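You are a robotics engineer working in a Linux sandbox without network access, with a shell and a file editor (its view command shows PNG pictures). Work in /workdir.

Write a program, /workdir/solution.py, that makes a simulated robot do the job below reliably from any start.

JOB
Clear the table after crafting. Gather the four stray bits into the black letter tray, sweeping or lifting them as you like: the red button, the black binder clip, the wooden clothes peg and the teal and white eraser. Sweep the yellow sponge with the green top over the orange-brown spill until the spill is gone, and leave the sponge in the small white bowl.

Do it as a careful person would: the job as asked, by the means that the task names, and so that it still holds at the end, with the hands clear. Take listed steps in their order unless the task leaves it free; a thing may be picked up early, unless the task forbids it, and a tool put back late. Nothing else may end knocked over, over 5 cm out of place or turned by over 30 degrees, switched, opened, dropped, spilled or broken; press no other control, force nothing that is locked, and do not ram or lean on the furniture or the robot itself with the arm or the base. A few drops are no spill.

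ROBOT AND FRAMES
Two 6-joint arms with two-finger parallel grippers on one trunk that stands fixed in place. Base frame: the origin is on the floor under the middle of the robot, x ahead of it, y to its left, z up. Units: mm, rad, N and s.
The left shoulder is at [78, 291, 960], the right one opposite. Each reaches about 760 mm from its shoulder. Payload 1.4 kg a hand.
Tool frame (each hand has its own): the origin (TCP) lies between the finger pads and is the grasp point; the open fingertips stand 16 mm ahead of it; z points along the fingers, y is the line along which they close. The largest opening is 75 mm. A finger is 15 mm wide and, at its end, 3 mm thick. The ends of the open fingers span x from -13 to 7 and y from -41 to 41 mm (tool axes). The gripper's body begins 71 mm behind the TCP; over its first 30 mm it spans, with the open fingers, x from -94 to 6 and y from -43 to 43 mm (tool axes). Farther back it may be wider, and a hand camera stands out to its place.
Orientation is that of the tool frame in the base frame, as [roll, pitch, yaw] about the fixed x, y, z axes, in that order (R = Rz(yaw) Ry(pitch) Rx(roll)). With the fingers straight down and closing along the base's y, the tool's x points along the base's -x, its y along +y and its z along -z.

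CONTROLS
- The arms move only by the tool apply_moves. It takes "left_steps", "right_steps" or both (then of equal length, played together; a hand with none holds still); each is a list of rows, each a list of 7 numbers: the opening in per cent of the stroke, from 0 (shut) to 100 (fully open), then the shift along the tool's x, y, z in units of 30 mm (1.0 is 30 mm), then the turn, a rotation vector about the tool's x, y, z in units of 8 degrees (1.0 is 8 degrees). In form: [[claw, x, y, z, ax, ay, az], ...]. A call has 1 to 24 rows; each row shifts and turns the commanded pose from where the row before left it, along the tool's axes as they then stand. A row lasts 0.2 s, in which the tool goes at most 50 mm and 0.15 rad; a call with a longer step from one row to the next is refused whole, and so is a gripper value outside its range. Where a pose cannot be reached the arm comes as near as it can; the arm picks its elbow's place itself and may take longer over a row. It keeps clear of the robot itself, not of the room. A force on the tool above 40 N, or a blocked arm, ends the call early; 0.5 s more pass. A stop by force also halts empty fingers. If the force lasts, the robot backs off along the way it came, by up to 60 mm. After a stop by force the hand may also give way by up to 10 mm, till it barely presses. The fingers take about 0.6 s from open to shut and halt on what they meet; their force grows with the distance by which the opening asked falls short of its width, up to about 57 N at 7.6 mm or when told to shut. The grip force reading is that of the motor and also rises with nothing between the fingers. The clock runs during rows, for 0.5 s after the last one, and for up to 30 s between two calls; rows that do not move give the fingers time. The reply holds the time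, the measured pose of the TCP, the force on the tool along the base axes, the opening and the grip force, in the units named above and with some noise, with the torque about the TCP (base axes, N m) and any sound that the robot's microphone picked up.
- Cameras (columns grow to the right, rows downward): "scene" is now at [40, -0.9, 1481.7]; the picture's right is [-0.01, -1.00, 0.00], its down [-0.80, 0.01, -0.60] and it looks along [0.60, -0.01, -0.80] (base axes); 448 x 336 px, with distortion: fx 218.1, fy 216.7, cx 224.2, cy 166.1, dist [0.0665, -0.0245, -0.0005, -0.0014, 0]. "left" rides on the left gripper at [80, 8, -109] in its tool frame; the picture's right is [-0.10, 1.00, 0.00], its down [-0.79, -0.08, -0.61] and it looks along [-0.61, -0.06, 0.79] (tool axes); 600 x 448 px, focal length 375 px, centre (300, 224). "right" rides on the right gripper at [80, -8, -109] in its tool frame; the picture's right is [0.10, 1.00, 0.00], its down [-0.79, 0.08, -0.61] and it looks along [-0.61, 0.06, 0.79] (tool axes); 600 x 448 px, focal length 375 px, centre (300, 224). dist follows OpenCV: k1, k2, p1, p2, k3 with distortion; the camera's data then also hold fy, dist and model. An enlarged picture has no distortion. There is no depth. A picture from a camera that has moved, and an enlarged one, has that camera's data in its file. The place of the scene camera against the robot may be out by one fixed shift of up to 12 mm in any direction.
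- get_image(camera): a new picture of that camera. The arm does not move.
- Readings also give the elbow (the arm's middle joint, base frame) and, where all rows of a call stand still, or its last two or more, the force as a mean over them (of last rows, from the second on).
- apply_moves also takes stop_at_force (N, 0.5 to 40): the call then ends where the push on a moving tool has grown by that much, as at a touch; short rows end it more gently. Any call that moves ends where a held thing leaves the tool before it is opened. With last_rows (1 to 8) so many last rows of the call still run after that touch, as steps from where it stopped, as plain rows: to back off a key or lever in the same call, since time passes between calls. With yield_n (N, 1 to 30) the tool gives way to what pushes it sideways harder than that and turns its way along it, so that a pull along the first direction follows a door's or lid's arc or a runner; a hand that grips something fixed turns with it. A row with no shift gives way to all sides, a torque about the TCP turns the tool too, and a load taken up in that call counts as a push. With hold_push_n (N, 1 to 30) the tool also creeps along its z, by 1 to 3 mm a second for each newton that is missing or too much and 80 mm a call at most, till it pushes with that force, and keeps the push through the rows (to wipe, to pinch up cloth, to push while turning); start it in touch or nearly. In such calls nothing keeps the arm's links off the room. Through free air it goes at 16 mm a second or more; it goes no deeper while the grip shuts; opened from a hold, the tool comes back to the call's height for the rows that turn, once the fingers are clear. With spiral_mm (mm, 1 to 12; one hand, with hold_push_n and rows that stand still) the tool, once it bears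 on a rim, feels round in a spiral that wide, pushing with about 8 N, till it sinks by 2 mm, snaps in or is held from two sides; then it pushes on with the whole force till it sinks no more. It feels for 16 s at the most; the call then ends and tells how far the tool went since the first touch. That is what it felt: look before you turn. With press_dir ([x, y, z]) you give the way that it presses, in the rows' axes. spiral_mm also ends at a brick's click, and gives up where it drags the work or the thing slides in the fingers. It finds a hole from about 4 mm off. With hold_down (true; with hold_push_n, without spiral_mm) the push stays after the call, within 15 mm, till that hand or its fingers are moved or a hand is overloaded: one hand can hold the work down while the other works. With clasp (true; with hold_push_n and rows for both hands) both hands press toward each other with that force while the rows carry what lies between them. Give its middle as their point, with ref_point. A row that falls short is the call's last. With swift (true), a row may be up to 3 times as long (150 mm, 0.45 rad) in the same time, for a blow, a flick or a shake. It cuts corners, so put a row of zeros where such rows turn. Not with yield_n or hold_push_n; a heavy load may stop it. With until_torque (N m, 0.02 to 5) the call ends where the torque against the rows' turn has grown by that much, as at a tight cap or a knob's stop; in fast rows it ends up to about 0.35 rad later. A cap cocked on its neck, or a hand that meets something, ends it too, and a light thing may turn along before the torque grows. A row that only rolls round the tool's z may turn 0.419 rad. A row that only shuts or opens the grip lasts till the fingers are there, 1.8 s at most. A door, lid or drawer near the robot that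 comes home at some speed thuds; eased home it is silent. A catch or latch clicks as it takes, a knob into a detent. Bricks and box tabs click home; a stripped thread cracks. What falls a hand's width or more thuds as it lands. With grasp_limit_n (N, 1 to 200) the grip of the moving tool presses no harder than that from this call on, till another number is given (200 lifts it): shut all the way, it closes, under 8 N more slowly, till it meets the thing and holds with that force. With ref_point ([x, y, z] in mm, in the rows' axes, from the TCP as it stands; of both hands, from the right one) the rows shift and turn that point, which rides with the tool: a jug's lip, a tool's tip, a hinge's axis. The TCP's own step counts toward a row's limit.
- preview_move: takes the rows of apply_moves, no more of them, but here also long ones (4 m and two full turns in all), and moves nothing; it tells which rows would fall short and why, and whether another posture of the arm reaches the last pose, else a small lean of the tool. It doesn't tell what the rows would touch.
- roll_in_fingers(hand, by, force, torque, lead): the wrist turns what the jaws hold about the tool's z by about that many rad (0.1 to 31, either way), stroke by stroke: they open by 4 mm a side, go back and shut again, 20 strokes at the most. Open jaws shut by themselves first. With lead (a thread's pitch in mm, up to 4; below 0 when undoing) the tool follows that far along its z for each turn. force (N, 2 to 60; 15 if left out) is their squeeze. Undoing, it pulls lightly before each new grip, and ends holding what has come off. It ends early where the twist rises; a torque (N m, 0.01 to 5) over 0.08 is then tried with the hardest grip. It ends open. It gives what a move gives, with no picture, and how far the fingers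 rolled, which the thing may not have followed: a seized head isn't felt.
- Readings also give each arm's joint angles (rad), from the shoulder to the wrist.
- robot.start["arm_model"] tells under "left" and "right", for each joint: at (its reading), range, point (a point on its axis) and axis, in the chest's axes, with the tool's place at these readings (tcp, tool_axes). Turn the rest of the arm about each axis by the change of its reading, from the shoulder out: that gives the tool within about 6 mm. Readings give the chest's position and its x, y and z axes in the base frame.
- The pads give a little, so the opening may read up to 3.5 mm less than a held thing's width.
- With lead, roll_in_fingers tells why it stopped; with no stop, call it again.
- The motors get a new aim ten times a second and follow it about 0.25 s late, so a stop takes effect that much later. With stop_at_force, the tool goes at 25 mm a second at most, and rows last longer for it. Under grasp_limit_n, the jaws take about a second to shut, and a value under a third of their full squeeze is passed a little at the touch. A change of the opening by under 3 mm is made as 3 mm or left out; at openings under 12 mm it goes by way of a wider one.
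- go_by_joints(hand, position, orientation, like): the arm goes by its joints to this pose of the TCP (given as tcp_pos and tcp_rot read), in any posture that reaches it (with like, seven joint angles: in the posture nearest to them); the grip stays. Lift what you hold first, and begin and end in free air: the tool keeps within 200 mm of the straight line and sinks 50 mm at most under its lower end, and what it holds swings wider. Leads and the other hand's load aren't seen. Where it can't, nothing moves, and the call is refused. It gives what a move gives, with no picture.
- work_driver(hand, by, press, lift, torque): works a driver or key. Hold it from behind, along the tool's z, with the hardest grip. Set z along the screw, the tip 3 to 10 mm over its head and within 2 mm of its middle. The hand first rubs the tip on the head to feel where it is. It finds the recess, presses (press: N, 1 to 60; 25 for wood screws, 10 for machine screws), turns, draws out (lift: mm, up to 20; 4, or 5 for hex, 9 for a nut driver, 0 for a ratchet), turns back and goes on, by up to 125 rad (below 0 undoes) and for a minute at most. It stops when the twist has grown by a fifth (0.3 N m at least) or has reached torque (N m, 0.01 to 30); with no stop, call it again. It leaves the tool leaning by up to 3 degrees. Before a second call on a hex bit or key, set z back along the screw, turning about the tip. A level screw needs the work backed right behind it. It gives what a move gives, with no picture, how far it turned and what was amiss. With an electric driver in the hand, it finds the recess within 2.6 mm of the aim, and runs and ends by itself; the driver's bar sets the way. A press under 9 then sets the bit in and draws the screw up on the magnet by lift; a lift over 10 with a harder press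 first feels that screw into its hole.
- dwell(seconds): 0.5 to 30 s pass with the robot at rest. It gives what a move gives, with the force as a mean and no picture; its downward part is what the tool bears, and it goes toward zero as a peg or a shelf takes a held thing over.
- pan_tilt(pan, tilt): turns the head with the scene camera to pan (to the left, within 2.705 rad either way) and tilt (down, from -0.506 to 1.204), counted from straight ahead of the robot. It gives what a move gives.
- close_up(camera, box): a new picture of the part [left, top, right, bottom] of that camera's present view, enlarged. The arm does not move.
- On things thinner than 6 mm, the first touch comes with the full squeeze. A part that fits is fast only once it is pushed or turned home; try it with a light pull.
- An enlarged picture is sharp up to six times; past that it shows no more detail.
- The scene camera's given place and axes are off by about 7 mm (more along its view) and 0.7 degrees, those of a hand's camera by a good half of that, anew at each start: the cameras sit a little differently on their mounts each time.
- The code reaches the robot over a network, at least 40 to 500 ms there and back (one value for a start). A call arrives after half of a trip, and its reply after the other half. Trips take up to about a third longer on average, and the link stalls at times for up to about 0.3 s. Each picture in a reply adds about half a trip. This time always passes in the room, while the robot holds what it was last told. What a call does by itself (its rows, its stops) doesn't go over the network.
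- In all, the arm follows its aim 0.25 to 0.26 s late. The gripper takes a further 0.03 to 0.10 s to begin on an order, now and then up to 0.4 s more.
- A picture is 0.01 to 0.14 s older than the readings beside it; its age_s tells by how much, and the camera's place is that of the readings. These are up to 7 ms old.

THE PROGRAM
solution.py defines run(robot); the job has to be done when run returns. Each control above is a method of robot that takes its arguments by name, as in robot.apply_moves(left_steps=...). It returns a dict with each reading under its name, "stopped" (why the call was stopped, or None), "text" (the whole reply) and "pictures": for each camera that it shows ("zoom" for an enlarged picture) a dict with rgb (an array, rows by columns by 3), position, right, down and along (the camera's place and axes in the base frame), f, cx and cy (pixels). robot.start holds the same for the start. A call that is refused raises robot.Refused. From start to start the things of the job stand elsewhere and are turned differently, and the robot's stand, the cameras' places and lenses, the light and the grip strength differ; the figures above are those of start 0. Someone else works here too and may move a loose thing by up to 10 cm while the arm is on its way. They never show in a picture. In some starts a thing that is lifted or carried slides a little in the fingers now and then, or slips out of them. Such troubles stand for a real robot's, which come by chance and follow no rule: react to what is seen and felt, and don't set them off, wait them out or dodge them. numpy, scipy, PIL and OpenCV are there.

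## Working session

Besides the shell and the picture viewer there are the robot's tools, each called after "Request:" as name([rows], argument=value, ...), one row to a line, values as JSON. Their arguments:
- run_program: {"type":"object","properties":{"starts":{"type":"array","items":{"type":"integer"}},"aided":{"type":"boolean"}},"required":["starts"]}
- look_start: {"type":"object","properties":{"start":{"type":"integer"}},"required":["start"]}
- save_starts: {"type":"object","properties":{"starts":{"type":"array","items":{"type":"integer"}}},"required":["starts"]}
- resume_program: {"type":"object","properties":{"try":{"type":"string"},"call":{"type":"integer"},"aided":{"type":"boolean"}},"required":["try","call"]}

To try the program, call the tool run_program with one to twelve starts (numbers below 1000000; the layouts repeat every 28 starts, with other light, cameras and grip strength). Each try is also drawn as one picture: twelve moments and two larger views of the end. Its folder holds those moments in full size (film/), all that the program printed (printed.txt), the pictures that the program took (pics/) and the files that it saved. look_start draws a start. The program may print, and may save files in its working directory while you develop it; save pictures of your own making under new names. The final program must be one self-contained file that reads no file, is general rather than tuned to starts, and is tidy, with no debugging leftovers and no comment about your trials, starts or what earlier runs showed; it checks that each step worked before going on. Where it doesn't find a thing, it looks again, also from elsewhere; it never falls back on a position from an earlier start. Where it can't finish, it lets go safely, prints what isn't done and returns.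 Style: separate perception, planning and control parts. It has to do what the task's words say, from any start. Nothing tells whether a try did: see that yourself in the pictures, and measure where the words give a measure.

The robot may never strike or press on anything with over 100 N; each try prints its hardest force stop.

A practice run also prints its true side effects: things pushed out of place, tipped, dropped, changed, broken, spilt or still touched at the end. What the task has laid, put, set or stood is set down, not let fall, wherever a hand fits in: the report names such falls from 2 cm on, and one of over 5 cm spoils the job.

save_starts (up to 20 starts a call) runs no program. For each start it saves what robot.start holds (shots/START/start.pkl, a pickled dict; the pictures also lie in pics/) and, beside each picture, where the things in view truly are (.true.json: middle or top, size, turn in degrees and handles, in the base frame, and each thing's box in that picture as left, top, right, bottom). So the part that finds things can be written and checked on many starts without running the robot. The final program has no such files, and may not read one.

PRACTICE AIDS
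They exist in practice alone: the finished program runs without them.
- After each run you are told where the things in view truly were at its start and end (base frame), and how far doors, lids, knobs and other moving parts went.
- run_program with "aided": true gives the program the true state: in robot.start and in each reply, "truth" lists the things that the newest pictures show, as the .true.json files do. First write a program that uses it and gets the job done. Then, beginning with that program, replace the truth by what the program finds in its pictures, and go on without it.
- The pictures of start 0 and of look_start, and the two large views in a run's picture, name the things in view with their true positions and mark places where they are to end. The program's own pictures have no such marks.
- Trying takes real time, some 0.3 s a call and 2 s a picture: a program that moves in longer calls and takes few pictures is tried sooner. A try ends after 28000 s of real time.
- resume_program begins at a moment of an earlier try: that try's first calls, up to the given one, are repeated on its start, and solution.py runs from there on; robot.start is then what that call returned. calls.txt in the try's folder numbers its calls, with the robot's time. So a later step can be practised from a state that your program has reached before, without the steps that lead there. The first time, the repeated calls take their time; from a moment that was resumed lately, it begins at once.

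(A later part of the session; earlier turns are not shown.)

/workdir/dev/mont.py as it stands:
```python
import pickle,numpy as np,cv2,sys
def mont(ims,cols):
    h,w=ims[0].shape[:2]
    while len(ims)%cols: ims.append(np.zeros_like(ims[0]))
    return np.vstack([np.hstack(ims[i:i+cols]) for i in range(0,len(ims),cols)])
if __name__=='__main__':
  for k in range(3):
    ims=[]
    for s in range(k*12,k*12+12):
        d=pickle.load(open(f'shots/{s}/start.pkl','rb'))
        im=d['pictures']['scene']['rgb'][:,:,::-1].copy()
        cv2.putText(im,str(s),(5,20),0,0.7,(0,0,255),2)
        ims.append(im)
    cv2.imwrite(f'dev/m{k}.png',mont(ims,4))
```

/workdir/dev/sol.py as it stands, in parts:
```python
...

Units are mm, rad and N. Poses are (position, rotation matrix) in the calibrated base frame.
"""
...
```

Request:
run_program(starts=[112,113,114,115,116,117,118,119,120,121,122,123], aided=false)

```text
start 112: the program ran to its end; ended at 551 s after 315 calls; force stops 0; side effects: none; picture: runs/038_start112/film.png
truly, at the start (base frame, mm): button middle [384.0, 273.0, 762.0], turned -130.0 degrees; letter tray middle [490.0, 0.0, 792.0], turned -90.0 degrees; clothes peg middle [576.0, 182.0, 765.0], turned 148.0 degrees; eraser middle [448.0, 246.0, 766.0], turned 110.0 degrees; sponge middle [433.0, -357.0, 776.0]; small bowl middle [569.0, -405.0, 783.0], turned 102.0 degrees; clothes peg jaw middle [568.0, 177.0, 765.0], turned to -0.0 degrees (shut 0.0, open 22.0)
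truly, at the end (base frame, mm): button middle [476.0, 44.0, 766.0], turned -127.0 degrees; letter tray middle [490.0, 0.0, 792.0], turned -90.0 degrees; binder clip middle [456.0, -46.0, 776.0], turned -95.0 degrees; clothes peg middle [572.0, 0.0, 769.0], turned 159.0 degrees; eraser middle [418.0, 44.0, 770.0], turned -58.0 degrees; sponge middle [574.0, -412.0, 809.0]; small bowl middle [569.0, -405.0, 783.0], turned 102.0 degrees
truly, parts that move: clothes peg jaw turns from 0 (shut) to 22 (open) degrees: -0 at the start, -0 to -0 on the way, -0 at the end; binder clip jaw turns from 0 (shut) to 40 (open) degrees: -0 at the start, -0 to 10.1 on the way, -0 at the end; glue gun switch slides from 0 (shut) to 8 (open) mm: 0 at the start, 0 to 0 on the way, 0 at the end; loaded glue stick slides from 0 (shut) to 50 (open) mm: 0 at the start, 0 to 0 on the way, 0 at the end; glue gun trigger slides from 0 (shut) to 12 (open) mm: -0 at the start, -0 to -0 on the way, -0 at the end
Setback: it has slipped from the fingers.

start 113: the program ran to its end; ended at 667 s after 356 calls; force stops 0; side effects: none; picture: runs/038_start113/film.png
truly, at the start (base frame, mm): button middle [503.0, 125.0, 762.0], turned 96.0 degrees; letter tray middle [477.0, -76.0, 792.0], turned -90.0 degrees; binder clip middle [455.0, 271.0, 772.0], turned 126.0 degrees; clothes peg middle [536.0, 102.0, 765.0], turned 3.0 degrees; eraser middle [375.0, 239.0, 766.0], turned 131.0 degrees; sponge middle [393.0, -370.0, 776.0]; small bowl middle [537.0, -395.0, 783.0], turned 80.0 degrees; binder clip jaw middle [443.0, 269.0, 772.0], turned to -0.0 degrees (shut 0.0, open 40.0); clothes peg jaw middle [540.0, 110.0, 765.0], turned to -0.0 degrees (shut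 0.0, open 22.0)
truly, at the end (base frame, mm): button middle [385.0, -94.0, 766.0], turned 99.0 degrees; letter tray middle [476.0, -75.0, 792.0], turned -90.0 degrees; clothes peg middle [407.0, -29.0, 769.0], turned 2.0 degrees; eraser middle [422.0, -122.0, 770.0], turned -123.0 degrees; sponge middle [587.0, -324.0, 809.0]; small bowl middle [582.0, -328.0, 783.0], turned 80.0 degrees
truly, parts that move: binder clip jaw turns from 0 (shut) to 40 (open) degrees: -0 at the start, -0 to 10.1 on the way, -0 at the end; clothes peg jaw turns from 0 (shut) to 22 (open) degrees: -0 at the start, -0 to -0 on the way, -0 at the end; glue gun switch slides from 0 (shut) to 8 (open) mm: 0 at the start, 0 to 0 on the way, 0 at the end; loaded glue stick slides from 0 (shut) to 50 (open) mm: 0 at the start, 0 to 0 on the way, 0 at the end; glue gun trigger slides from 0 (shut) to 12 (open) mm: -0 at the start, -0 to -0 on the way, -0 at the end
Setback: the bowl has been moved.

start 114: the program ran to its end; ended at 524 s after 319 calls; force stops 0; side effects: none; picture: runs/038_start114/film.png
truly, at the start (base frame, mm): button middle [446.0, 178.0, 762.0], turned -61.0 degrees; letter tray middle [491.0, 25.0, 792.0], turned 95.0 degrees; binder clip middle [475.0, 221.0, 772.0], turned 15.0 degrees; clothes peg middle [543.0, 272.0, 765.0], turned 108.0 degrees; eraser middle [397.0, 385.0, 766.0], turned -10.0 degrees; sponge middle [417.0, -404.0, 776.0]; small bowl middle [565.0, -339.0, 783.0], turned 63.0 degrees; binder clip jaw middle [478.0, 233.0, 772.0], turned to -0.0 degrees (shut 0.0, open 40.0); clothes peg jaw middle [534.0, 274.0, 765.0], turned to -0.0 degrees (shut 0.0, open 22.0)
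truly, at the end (base frame, mm): letter tray middle [490.0, 28.0, 792.0], turned 95.0 degrees; clothes peg middle [393.0, 34.0, 769.0], turned -27.0 degrees; eraser middle [497.0, 83.0, 770.0], turned -114.0 degrees; sponge middle [571.0, -333.0, 809.0]; small bowl middle [565.0, -339.0, 783.0], turned 63.0 degrees
truly, parts that move: binder clip jaw turns from 0 (shut) to 40 (open) degrees: -0 at the start, -0 to 6.9 on the way, -0 at the end; clothes peg jaw turns from 0 (shut) to 22 (open) degrees: -0 at the start, -0 to -0 on the way, -0 at the end; glue gun switch slides from 0 (shut) to 8 (open) mm: 0 at the start, 0 to 0 on the way, 0 at the end; loaded glue stick slides from 0 (shut) to 50 (open) mm: 0 at the start, 0 to 0 on the way, 0 at the end; glue gun trigger slides from 0 (shut) to 12 (open) mm: -0 at the start, -0 to -0 on the way, -0 at the end

start 115: the program ran to its end; ended at 639 s after 392 calls; force stops 0; side effects: none; picture: runs/038_start115/film.png
truly, at the start (base frame, mm): button middle [488.0, 140.0, 762.0], turned 65.0 degrees; letter tray middle [490.0, 0.0, 792.0], turned -90.0 degrees; binder clip middle [356.0, 204.0, 772.0], turned -46.0 degrees; clothes peg middle [583.0, 138.0, 765.0], turned -160.0 degrees; eraser middle [447.0, 297.0, 766.0], turned 166.0 degrees; sponge middle [454.0, -443.0, 776.0]; small bowl middle [574.0, -391.0, 783.0], turned -165.0 degrees; binder clip jaw middle [368.0, 207.0, 772.0], turned to -0.0 degrees (shut 0.0, open 40.0)
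truly, at the end (base frame, mm): letter tray middle [490.0, 0.0, 792.0], turned -90.0 degrees; binder clip middle [400.0, -20.0, 765.0], turned -5.0 degrees; clothes peg middle [542.0, -43.0, 769.0], turned -147.0 degrees; eraser middle [455.0, 39.0, 770.0], turned 118.0 degrees; sponge middle [582.0, -392.0, 809.0]; small bowl middle [574.0, -391.0, 783.0], turned -165.0 degrees
truly, parts that move: binder clip jaw turns from 0 (shut) to 40 (open) degrees: -0 at the start, -0 to 4.3 on the way, -0 at the end; clothes peg jaw turns from 0 (shut) to 22 (open) degrees: -0 at the start, -0 to -0 on the way, -0 at the end; glue gun switch slides from 0 (shut) to 8 (open) mm: 0 at the start, 0 to 0 on the way, 0 at the end; loaded glue stick slides from 0 (shut) to 50 (open) mm: 0 at the start, 0 to 0 on the way, 0 at the end; glue gun trigger slides from 0 (shut) to 12 (open) mm: -0 at the start, -0 to -0 on the way, -0 at the end
Setback: a finger has landed on top of something at the clip.
Setback: it has slipped from the fingers.
Setback: a finger has landed on top of something at the clip.

start 116: the program ran to its end; ended at 575 s after 330 calls; force stops 0; side effects: none; picture: runs/038_start116/film.png
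truly, at the start (base frame, mm): button middle [498.0, 246.0, 762.0], turned 41.0 degrees; letter tray middle [520.0, 30.0, 792.0], turned -92.0 degrees; clothes peg middle [646.0, 210.0, 765.0], turned -32.0 degrees; eraser middle [547.0, 307.0, 766.0], turned -97.0 degrees; sponge middle [440.0, -371.0, 776.0]; small bowl middle [597.0, -365.0, 783.0], turned -173.0 degrees
truly, at the end (base frame, mm): button middle [480.0, -11.0, 766.0], turned 11.0 degrees; letter tray middle [520.0, 30.0, 792.0], turned -92.0 degrees; clothes peg middle [536.0, 7.0, 769.0], turned -34.0 degrees; eraser middle [507.0, 91.0, 770.0], turned -128.0 degrees; sponge middle [603.0, -371.0, 809.0]; small bowl middle [597.0, -365.0, 783.0], turned -173.0 degrees
truly, parts that move: clothes peg jaw turns from 0 (shut) to 22 (open) degrees: -0 at the start, -0 to -0 on the way, -0 at the end; binder clip jaw turns from 0 (shut) to 40 (open) degrees: -0 at the start, -0 to 10.7 on the way, -0 at the end; glue gun switch slides from 0 (shut) to 8 (open) mm: 0 at the start, 0 to 0 on the way, 0 at the end; loaded glue stick slides from 0 (shut) to 50 (open) mm: 0 at the start, 0 to 0 on the way, 0 at the end; glue gun trigger slides from 0 (shut) to 12 (open) mm: -0 at the start, -0 to -0 on the way, -0 at the end

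start 117: the program ran to its end; ended at 655 s after 335 calls; force stops 0; side effects: none; picture: runs/038_start117/film.png
truly, at the start (base frame, mm): button middle [424.0, 151.0, 762.0], turned -175.0 degrees; letter tray middle [518.0, -18.0, 792.0], turned -76.0 degrees; binder clip middle [535.0, 156.0, 772.0], turned 112.0 degrees; clothes peg middle [463.0, 202.0, 765.0], turned 159.0 degrees; eraser middle [483.0, 332.0, 766.0], turned -7.0 degrees; sponge middle [401.0, -465.0, 776.0]; small bowl middle [584.0, -386.0, 783.0], turned -172.0 degrees; clothes peg jaw middle [455.0, 196.0, 765.0], turned to -0.0 degrees (shut 0.0, open 22.0)
truly, at the end (base frame, mm): button middle [455.0, -31.0, 766.0], turned -42.0 degrees; letter tray middle [477.0, -82.0, 792.0], turned -80.0 degrees; clothes peg middle [403.0, -95.0, 769.0], turned 156.0 degrees; eraser middle [480.0, -66.0, 770.0], turned 4.0 degrees; sponge middle [593.0, -389.0, 809.0]; small bowl middle [584.0, -386.0, 783.0], turned -172.0 degrees
truly, parts that move: clothes peg jaw turns from 0 (shut) to 22 (open) degrees: -0 at the start, -0 to -0 on the way, -0 at the end; binder clip jaw turns from 0 (shut) to 40 (open) degrees: -0 at the start, -0 to 14.4 on the way, -0 at the end; glue gun switch slides from 0 (shut) to 8 (open) mm: 0 at the start, 0 to 0 on the way, 0 at the end; loaded glue stick slides from 0 (shut) to 50 (open) mm: 0 at the start, 0 to 0 on the way, 0 at the end; glue gun trigger slides from 0 (shut) to 12 (open) mm: -0 at the start, -0 to -0 on the way, -0 at the end

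start 118: the program ran to its end; ended at 556 s after 315 calls; force stops 0; side effects: none; picture: runs/038_start118/film.png
truly, at the start (base frame, mm): button middle [376.0, 139.0, 762.0], turned 127.0 degrees; letter tray middle [501.0, -12.0, 792.0], turned -85.0 degrees; binder clip middle [386.0, 289.0, 772.0], turned 95.0 degrees; clothes peg middle [581.0, 146.0, 765.0], turned 163.0 degrees; eraser middle [471.0, 275.0, 766.0], turned 164.0 degrees; sponge middle [415.0, -376.0, 776.0]; small bowl middle [567.0, -432.0, 783.0], turned -46.0 degrees; binder clip jaw middle [375.0, 294.0, 772.0], turned to -0.0 degrees (shut 0.0, open 40.0); clothes peg jaw middle [574.0, 139.0, 765.0], turned to -0.0 degrees (shut 0.0, open 22.0)
truly, at the end (base frame, mm): letter tray middle [501.0, -10.0, 792.0], turned -84.0 degrees; eraser middle [509.0, 49.0, 770.0], turned 58.0 degrees; sponge middle [576.0, -428.0, 809.0]; small bowl middle [567.0, -432.0, 783.0], turned -46.0 degrees
truly, parts that move: binder clip jaw turns from 0 (shut) to 40 (open) degrees: -0 at the start, -0 to 13 on the way, -0 at the end; clothes peg jaw turns from 0 (shut) to 22 (open) degrees: -0 at the start, -0 to -0 on the way, -0 at the end; glue gun switch slides from 0 (shut) to 8 (open) mm: 0 at the start, 0 to 0 on the way, 0 at the end; loaded glue stick slides from 0 (shut) to 50 (open) mm: 0 at the start, 0 to 0 on the way, 0 at the end; glue gun trigger slides from 0 (shut) to 12 (open) mm: -0 at the start, -0 to -0 on the way, -0 at the end

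start 119: the program ran to its end; ended at 520 s after 316 calls; force stops 0; side effects: none; picture: runs/038_start119/film.png
truly, at the start (base frame, mm): button middle [451.0, 211.0, 762.0], turned 39.0 degrees; letter tray middle [520.0, 71.0, 792.0], turned 89.0 degrees; binder clip middle [570.0, 256.0, 772.0], turned 10.0 degrees; clothes peg middle [513.0, 353.0, 765.0], turned -106.0 degrees; eraser middle [433.0, 257.0, 766.0], turned 131.0 degrees; sponge middle [451.0, -369.0, 776.0]; small bowl middle [608.0, -346.0, 783.0], turned 151.0 degrees; clothes peg jaw middle [520.0, 346.0, 765.0], turned to -0.0 degrees (shut 0.0, open 22.0)
truly, at the end (base frame, mm): button middle [454.0, 10.0, 766.0], turned 41.0 degrees; letter tray middle [520.0, 71.0, 792.0], turned 89.0 degrees; clothes peg middle [451.0, 114.0, 769.0], turned -90.0 degrees; eraser middle [550.0, 114.0, 770.0], turned -168.0 degrees; sponge middle [616.0, -349.0, 809.0]; small bowl middle [608.0, -346.0, 783.0], turned 151.0 degrees
truly, parts that move: clothes peg jaw turns from 0 (shut) to 22 (open) degrees: -0 at the start, -0 to -0 on the way, -0 at the end; binder clip jaw turns from 0 (shut) to 40 (open) degrees: -0 at the start, -0 to 19.6 on the way, -0 at the end; glue gun switch slides from 0 (shut) to 8 (open) mm: 0 at the start, 0 to 0 on the way, 0 at the end; loaded glue stick slides from 0 (shut) to 50 (open) mm: 0 at the start, 0 to 0 on the way, 0 at the end; glue gun trigger slides from 0 (shut) to 12 (open) mm: -0 at the start, -0 to -0 on the way, -0 at the end

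start 120: the program ran to its end; ended at 530 s after 329 calls; force stops 0; side effects: none; picture: runs/038_start120/film.png
truly, at the start (base frame, mm): button middle [440.0, 264.0, 762.0], turned -119.0 degrees; letter tray middle [440.0, 0.0, 792.0], turned -90.0 degrees; binder clip middle [305.0, 222.0, 772.0], turned -45.0 degrees; clothes peg middle [470.0, 207.0, 765.0], turned 2.0 degrees; eraser middle [396.0, 339.0, 766.0], turned 21.0 degrees; sponge middle [398.0, -421.0, 776.0]; small bowl middle [537.0, -287.0, 783.0], turned 85.0 degrees; binder clip jaw middle [317.0, 225.0, 772.0], turned to -0.0 degrees (shut 0.0, open 40.0); clothes peg jaw middle [475.0, 215.0, 765.0], turned to -0.0 degrees (shut 0.0, open 22.0)
truly, at the end (base frame, mm): button middle [506.0, 43.0, 766.0], turned 146.0 degrees; letter tray middle [440.0, -1.0, 792.0], turned -90.0 degrees; clothes peg middle [376.0, -51.0, 769.0], turned 46.0 degrees; eraser middle [349.0, 39.0, 770.0], turned -24.0 degrees; sponge middle [544.0, -284.0, 809.0]; small bowl middle [537.0, -287.0, 783.0], turned 85.0 degrees
truly, parts that move: binder clip jaw turns from 0 (shut) to 40 (open) degrees: -0 at the start, -0 to 13.5 on the way, -0 at the end; clothes peg jaw turns from 0 (shut) to 22 (open) degrees: -0 at the start, -0 to -0 on the way, -0 at the end; glue gun switch slides from 0 (shut) to 8 (open) mm: 0 at the start, 0 to 0 on the way, 0 at the end; glue gun trigger slides from 0 (shut) to 12 (open) mm: -0 at the start, -0 to -0 on the way, -0 at the end; loaded glue stick slides from 0 (shut) to 50 (open) mm: 0 at the start, 0 to 0 on the way, 0 at the end
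Setback: the button is not where it was seen.

start 121: the program ran to its end; ended at 537 s after 311 calls; force stops 0; side effects: none; picture: runs/038_start121/film.png
truly, at the start (base frame, mm): button middle [390.0, 301.0, 762.0], turned -4.0 degrees; letter tray middle [503.0, 60.0, 792.0], turned 96.0 degrees; binder clip middle [372.0, 236.0, 772.0], turned 12.0 degrees; clothes peg middle [525.0, 248.0, 765.0], turned -140.0 degrees; eraser middle [479.0, 339.0, 766.0], turned -144.0 degrees; sponge middle [419.0, -393.0, 776.0]; small bowl middle [574.0, -304.0, 783.0], turned 67.0 degrees; binder clip jaw middle [376.0, 248.0, 772.0], turned to -0.0 degrees (shut 0.0, open 40.0)
truly, at the end (base frame, mm): letter tray middle [503.0, 60.0, 792.0], turned 96.0 degrees; clothes peg middle [421.0, 37.0, 769.0], turned -124.0 degrees; eraser middle [407.0, 94.0, 770.0], turned 111.0 degrees; sponge middle [581.0, -304.0, 809.0]; small bowl middle [574.0, -304.0, 783.0], turned 67.0 degrees
truly, parts that move: binder clip jaw turns from 0 (shut) to 40 (open) degrees: -0 at the start, -0 to 11.3 on the way, -0 at the end; clothes peg jaw turns from 0 (shut) to 22 (open) degrees: -0 at the start, -0 to -0 on the way, -0 at the end; glue gun switch slides from 0 (shut) to 8 (open) mm: 0 at the start, 0 to 0 on the way, 0 at the end; loaded glue stick slides from 0 (shut) to 50 (open) mm: 0 at the start, 0 to 0 on the way, 0 at the end; glue gun trigger slides from 0 (shut) to 12 (open) mm: -0 at the start, -0 to -0 on the way, -0 at the end

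start 122: the program ran to its end; ended at 490 s after 303 calls; force stops 0; side effects: none; picture: runs/038_start122/film.png
truly, at the start (base frame, mm): button middle [450.0, 135.0, 762.0], turned 179.0 degrees; letter tray middle [490.0, 0.0, 792.0], turned -90.0 degrees; binder clip middle [445.0, 227.0, 772.0], turned 150.0 degrees; clothes peg middle [509.0, 193.0, 765.0], turned 141.0 degrees; eraser middle [461.0, 320.0, 766.0], turned 56.0 degrees; sponge middle [545.0, -261.0, 776.0]; small bowl middle [561.0, -405.0, 783.0], turned -126.0 degrees; binder clip jaw middle [434.0, 221.0, 772.0], turned to -0.0 degrees (shut 0.0, open 40.0); clothes peg jaw middle [500.0, 190.0, 765.0], turned to -0.0 degrees (shut 0.0, open 22.0)
truly, at the end (base frame, mm): button middle [440.0, -39.0, 766.0], turned 166.0 degrees; letter tray middle [489.0, -2.0, 792.0], turned -90.0 degrees; clothes peg middle [487.0, -18.0, 769.0], turned 156.0 degrees; eraser middle [404.0, 22.0, 770.0], turned -33.0 degrees; sponge middle [565.0, -413.0, 809.0]; small bowl middle [561.0, -405.0, 783.0], turned -126.0 degrees
truly, parts that move: binder clip jaw turns from 0 (shut) to 40 (open) degrees: -0 at the start, -0 to 11 on the way, -0 at the end; clothes peg jaw turns from 0 (shut) to 22 (open) degrees: -0 at the start, -0 to -0 on the way, -0 at the end; glue gun switch slides from 0 (shut) to 8 (open) mm: 0 at the start, 0 to 0 on the way, 0 at the end; loaded glue stick slides from 0 (shut) to 50 (open) mm: 0 at the start, 0 to 0 on the way, 0 at the end; glue gun trigger slides from 0 (shut) to 12 (open) mm: -0 at the start, -0 to -0 on the way, -0 at the end

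start 123: the program ran to its end; ended at 538 s after 327 calls; force stops 0; side effects: none; picture: runs/038_start123/film.png
truly, at the start (base frame, mm): button middle [360.0, 247.0, 762.0], turned -158.0 degrees; letter tray middle [452.0, -17.0, 792.0], turned 92.0 degrees; binder clip middle [475.0, 235.0, 772.0], turned 163.0 degrees; clothes peg middle [549.0, 179.0, 765.0], turned -122.0 degrees; eraser middle [385.0, 187.0, 766.0], turned 60.0 degrees; sponge middle [400.0, -421.0, 776.0]; small bowl middle [543.0, -440.0, 783.0], turned 96.0 degrees; binder clip jaw middle [467.0, 227.0, 772.0], turned to -0.0 degrees (shut 0.0, open 40.0); clothes peg jaw middle [554.0, 171.0, 765.0], turned to -0.0 degrees (shut 0.0, open 22.0)
truly, at the end (base frame, mm): button middle [378.0, 45.0, 766.0], turned 74.0 degrees; letter tray middle [451.0, -17.0, 792.0], turned 92.0 degrees; clothes peg middle [413.0, -53.0, 769.0], turned -166.0 degrees; eraser middle [358.0, -22.0, 770.0], turned 15.0 degrees; sponge middle [553.0, -446.0, 809.0]; small bowl middle [543.0, -440.0, 783.0], turned 96.0 degrees
truly, parts that move: binder clip jaw turns from 0 (shut) to 40 (open) degrees: -0 at the start, -0 to 9.6 on the way, -0 at the end; clothes peg jaw turns from 0 (shut) to 22 (open) degrees: -0 at the start, -0 to -0 on the way, -0 at the end; glue gun switch slides from 0 (shut) to 8 (open) mm: 0 at the start, 0 to 0 on the way, 0 at the end; loaded glue stick slides from 0 (shut) to 50 (open) mm: 0 at the start, 0 to 0 on the way, 0 at the end; glue gun trigger slides from 0 (shut) to 12 (open) mm: -0 at the start, -0 to -0 on the way, -0 at the end
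Setback: the button is not where it was seen.
```

```bash
cd /workdir; ls runs/038_start112 runs/038_start112/film; ls runs/038_start112/pics | tail -8; cat dev/t_intray.py; cat dev/pics.py
```

```text
runs/038_start112:
calls.txt
film
film.png
pics
printed.txt
solution.py

runs/038_start112/film:
00_0s.png
01_21s.png
02_49s.png
03_82s.png
04_106s.png
05_134s.png
06_173s.png
07_217s.png
08_276s.png
09_366s.png
10_453s.png
11_551s.png
341_zoom.json
341_zoom.png
356_zoom.json
356_zoom.png
357_zoom.json
357_zoom.png
358_zoom.json
358_zoom.png
from dbg import *
from mont import mont
import glob
ims=[]
for run in [r for a in sys.argv[1:] for r in sorted(glob.glob('../runs/'+a+'*'))]:
    V=load_views(run); v=[x for x in V.values() if x['view']['source']=='scene'][-1]; st=restudy(v)
    t=Thing('tray',SHAPES['tray'][0],v['tray']); g=np.stack(np.broadcast_arrays(np.arange(150,-150,-.8)[:,None],np.arange(120,-120,-.8),3.),-1)
    ims.append(np.clip(255*(st.sample(st.relative,t.to_base(g))*1.2)**0.7,0,255).astype(np.uint8))
cv2.imwrite('v.png',mont(ims,5)[...,::-1])
"""pics.py RUN|- cols width [from] : montage of the pictures in a Rec log (index list or slice)"""
import pickle,numpy as np,cv2,sys,glob
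sys.path.insert(0,'/workdir/dev')
from mont import mont
run=sys.argv[1] if sys.argv[1]!='-' else sorted(glob.glob('/workdir/runs/*_start*'))[-1]
L=pickle.load(open(run+'/log.pkl','rb')); cols=int(sys.argv[2]); w=int(sys.argv[3]); h=int(w*.747)
P=[(i,k,p) for i,e in enumerate(L) for k,p in (e[2].get('pictures') or {}).items()]
sel=sys.argv[4]
if ':' in sel:
    a,b=sel.split(':'); P=P[int(a):int(b) if b else None] if a.startswith('-') else [p for p in P if int(a)<=p[0]<=int(b or 9999)]
else: P=[p for p in P if str(p[0]) in sel.split(',')]
ims=[]
for i,k,p in P:
    im=p['rgb'][:,:,::-1]; s=min(w/im.shape[1],h/im.shape[0]); o=np.zeros((h,w,3),np.uint8)
    im=cv2.resize(im,(int(im.shape[1]*s),int(im.shape[0]*s)),interpolation=cv2.INTER_AREA if s<1 else cv2.INTER_CUBIC); o[:im.shape[0],:im.shape[1]]=im
    cv2.putText(o,f"{i} {k}",(4,16),0,0.5,(0,255,255),1); ims.append(o)
cv2.imwrite('/workdir/dev/v.png',mont(ims,cols))
```

View /workdir/runs/038_start118/film.png

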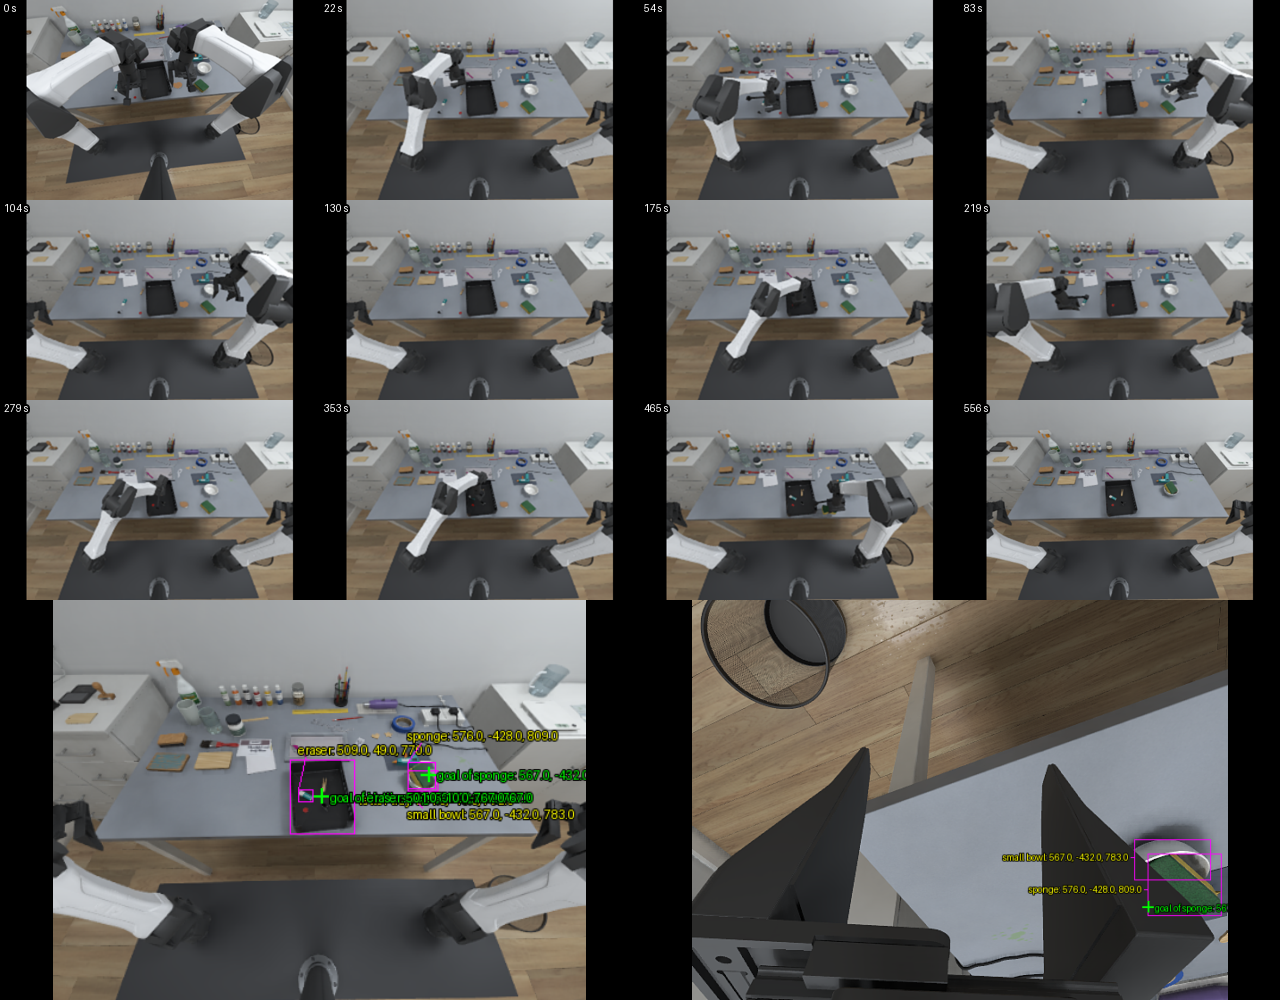

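```bash
cd /workdir/dev; cat > final.py <<'E'
"""final.py RUNPREFIX [a:b]: the last survey of each run, seen from above, with the dark tones lifted"""
import sys,glob,json,cv2,numpy as np
from mont import mont
runs=sorted(glob.glob('../runs/'+sys.argv[1]+'*'))
if len(sys.argv)>2: a,b=map(int,sys.argv[2].split(':')); runs=runs[a:b]
ims=[]
for run in runs:
    fs=sorted(glob.glob(run+'/pics/*_zoom.png'),key=lambda f:int(f.split('/')[-1].split('_')[0]))[-3:]
    g=np.stack(np.broadcast_arrays(np.arange(700,260,-1.4)[:,None],np.arange(420,-520,-1.4),763.),-1)
    out=np.zeros(g.shape[:2]+(3,),np.uint8)
    for f in fs:
        im=cv2.imread(f); c=json.load(open(f[:-3]+'json')); A=np.c_[c['right'],c['down'],c['along']]
        p=(g-c['position'])@A; uv=(c['f']*p[...,:2]/p[...,2:]+(c['cx'],c['cy'])-.5).astype(np.float32)
        ok=(uv>1).all(-1)&(uv<np.array(im.shape[1::-1])-2).all(-1)
        out[ok]=cv2.remap(im,uv[...,0],uv[...,1],cv2.INTER_LINEAR)[ok]
    out=(255*(out/255.)**0.62).astype(np.uint8)
    cv2.putText(out,run.split('/')[-1],(4,300),0,0.6,(0,0,255),2); ims.append(out)
cv2.imwrite('v.png',mont(ims,2))
E
cat ../runs/038_start112/pics/358_zoom.json; python3 final.py 038 0:6; cp v.png v1.png; python3 final.py 038 6:12; cp v.png v2.png
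```

```text
{"position": [34.6, -0.1, 1475.9], "right": [-0.0006, -1.0, 0.0], "down": [-0.8406, 0.0005, -0.5416], "along": [0.5416, -0.0003, -0.8406], "f": 587.8, "cx": -125.2, "cy": 148.9, "age_s": 0.044}
```

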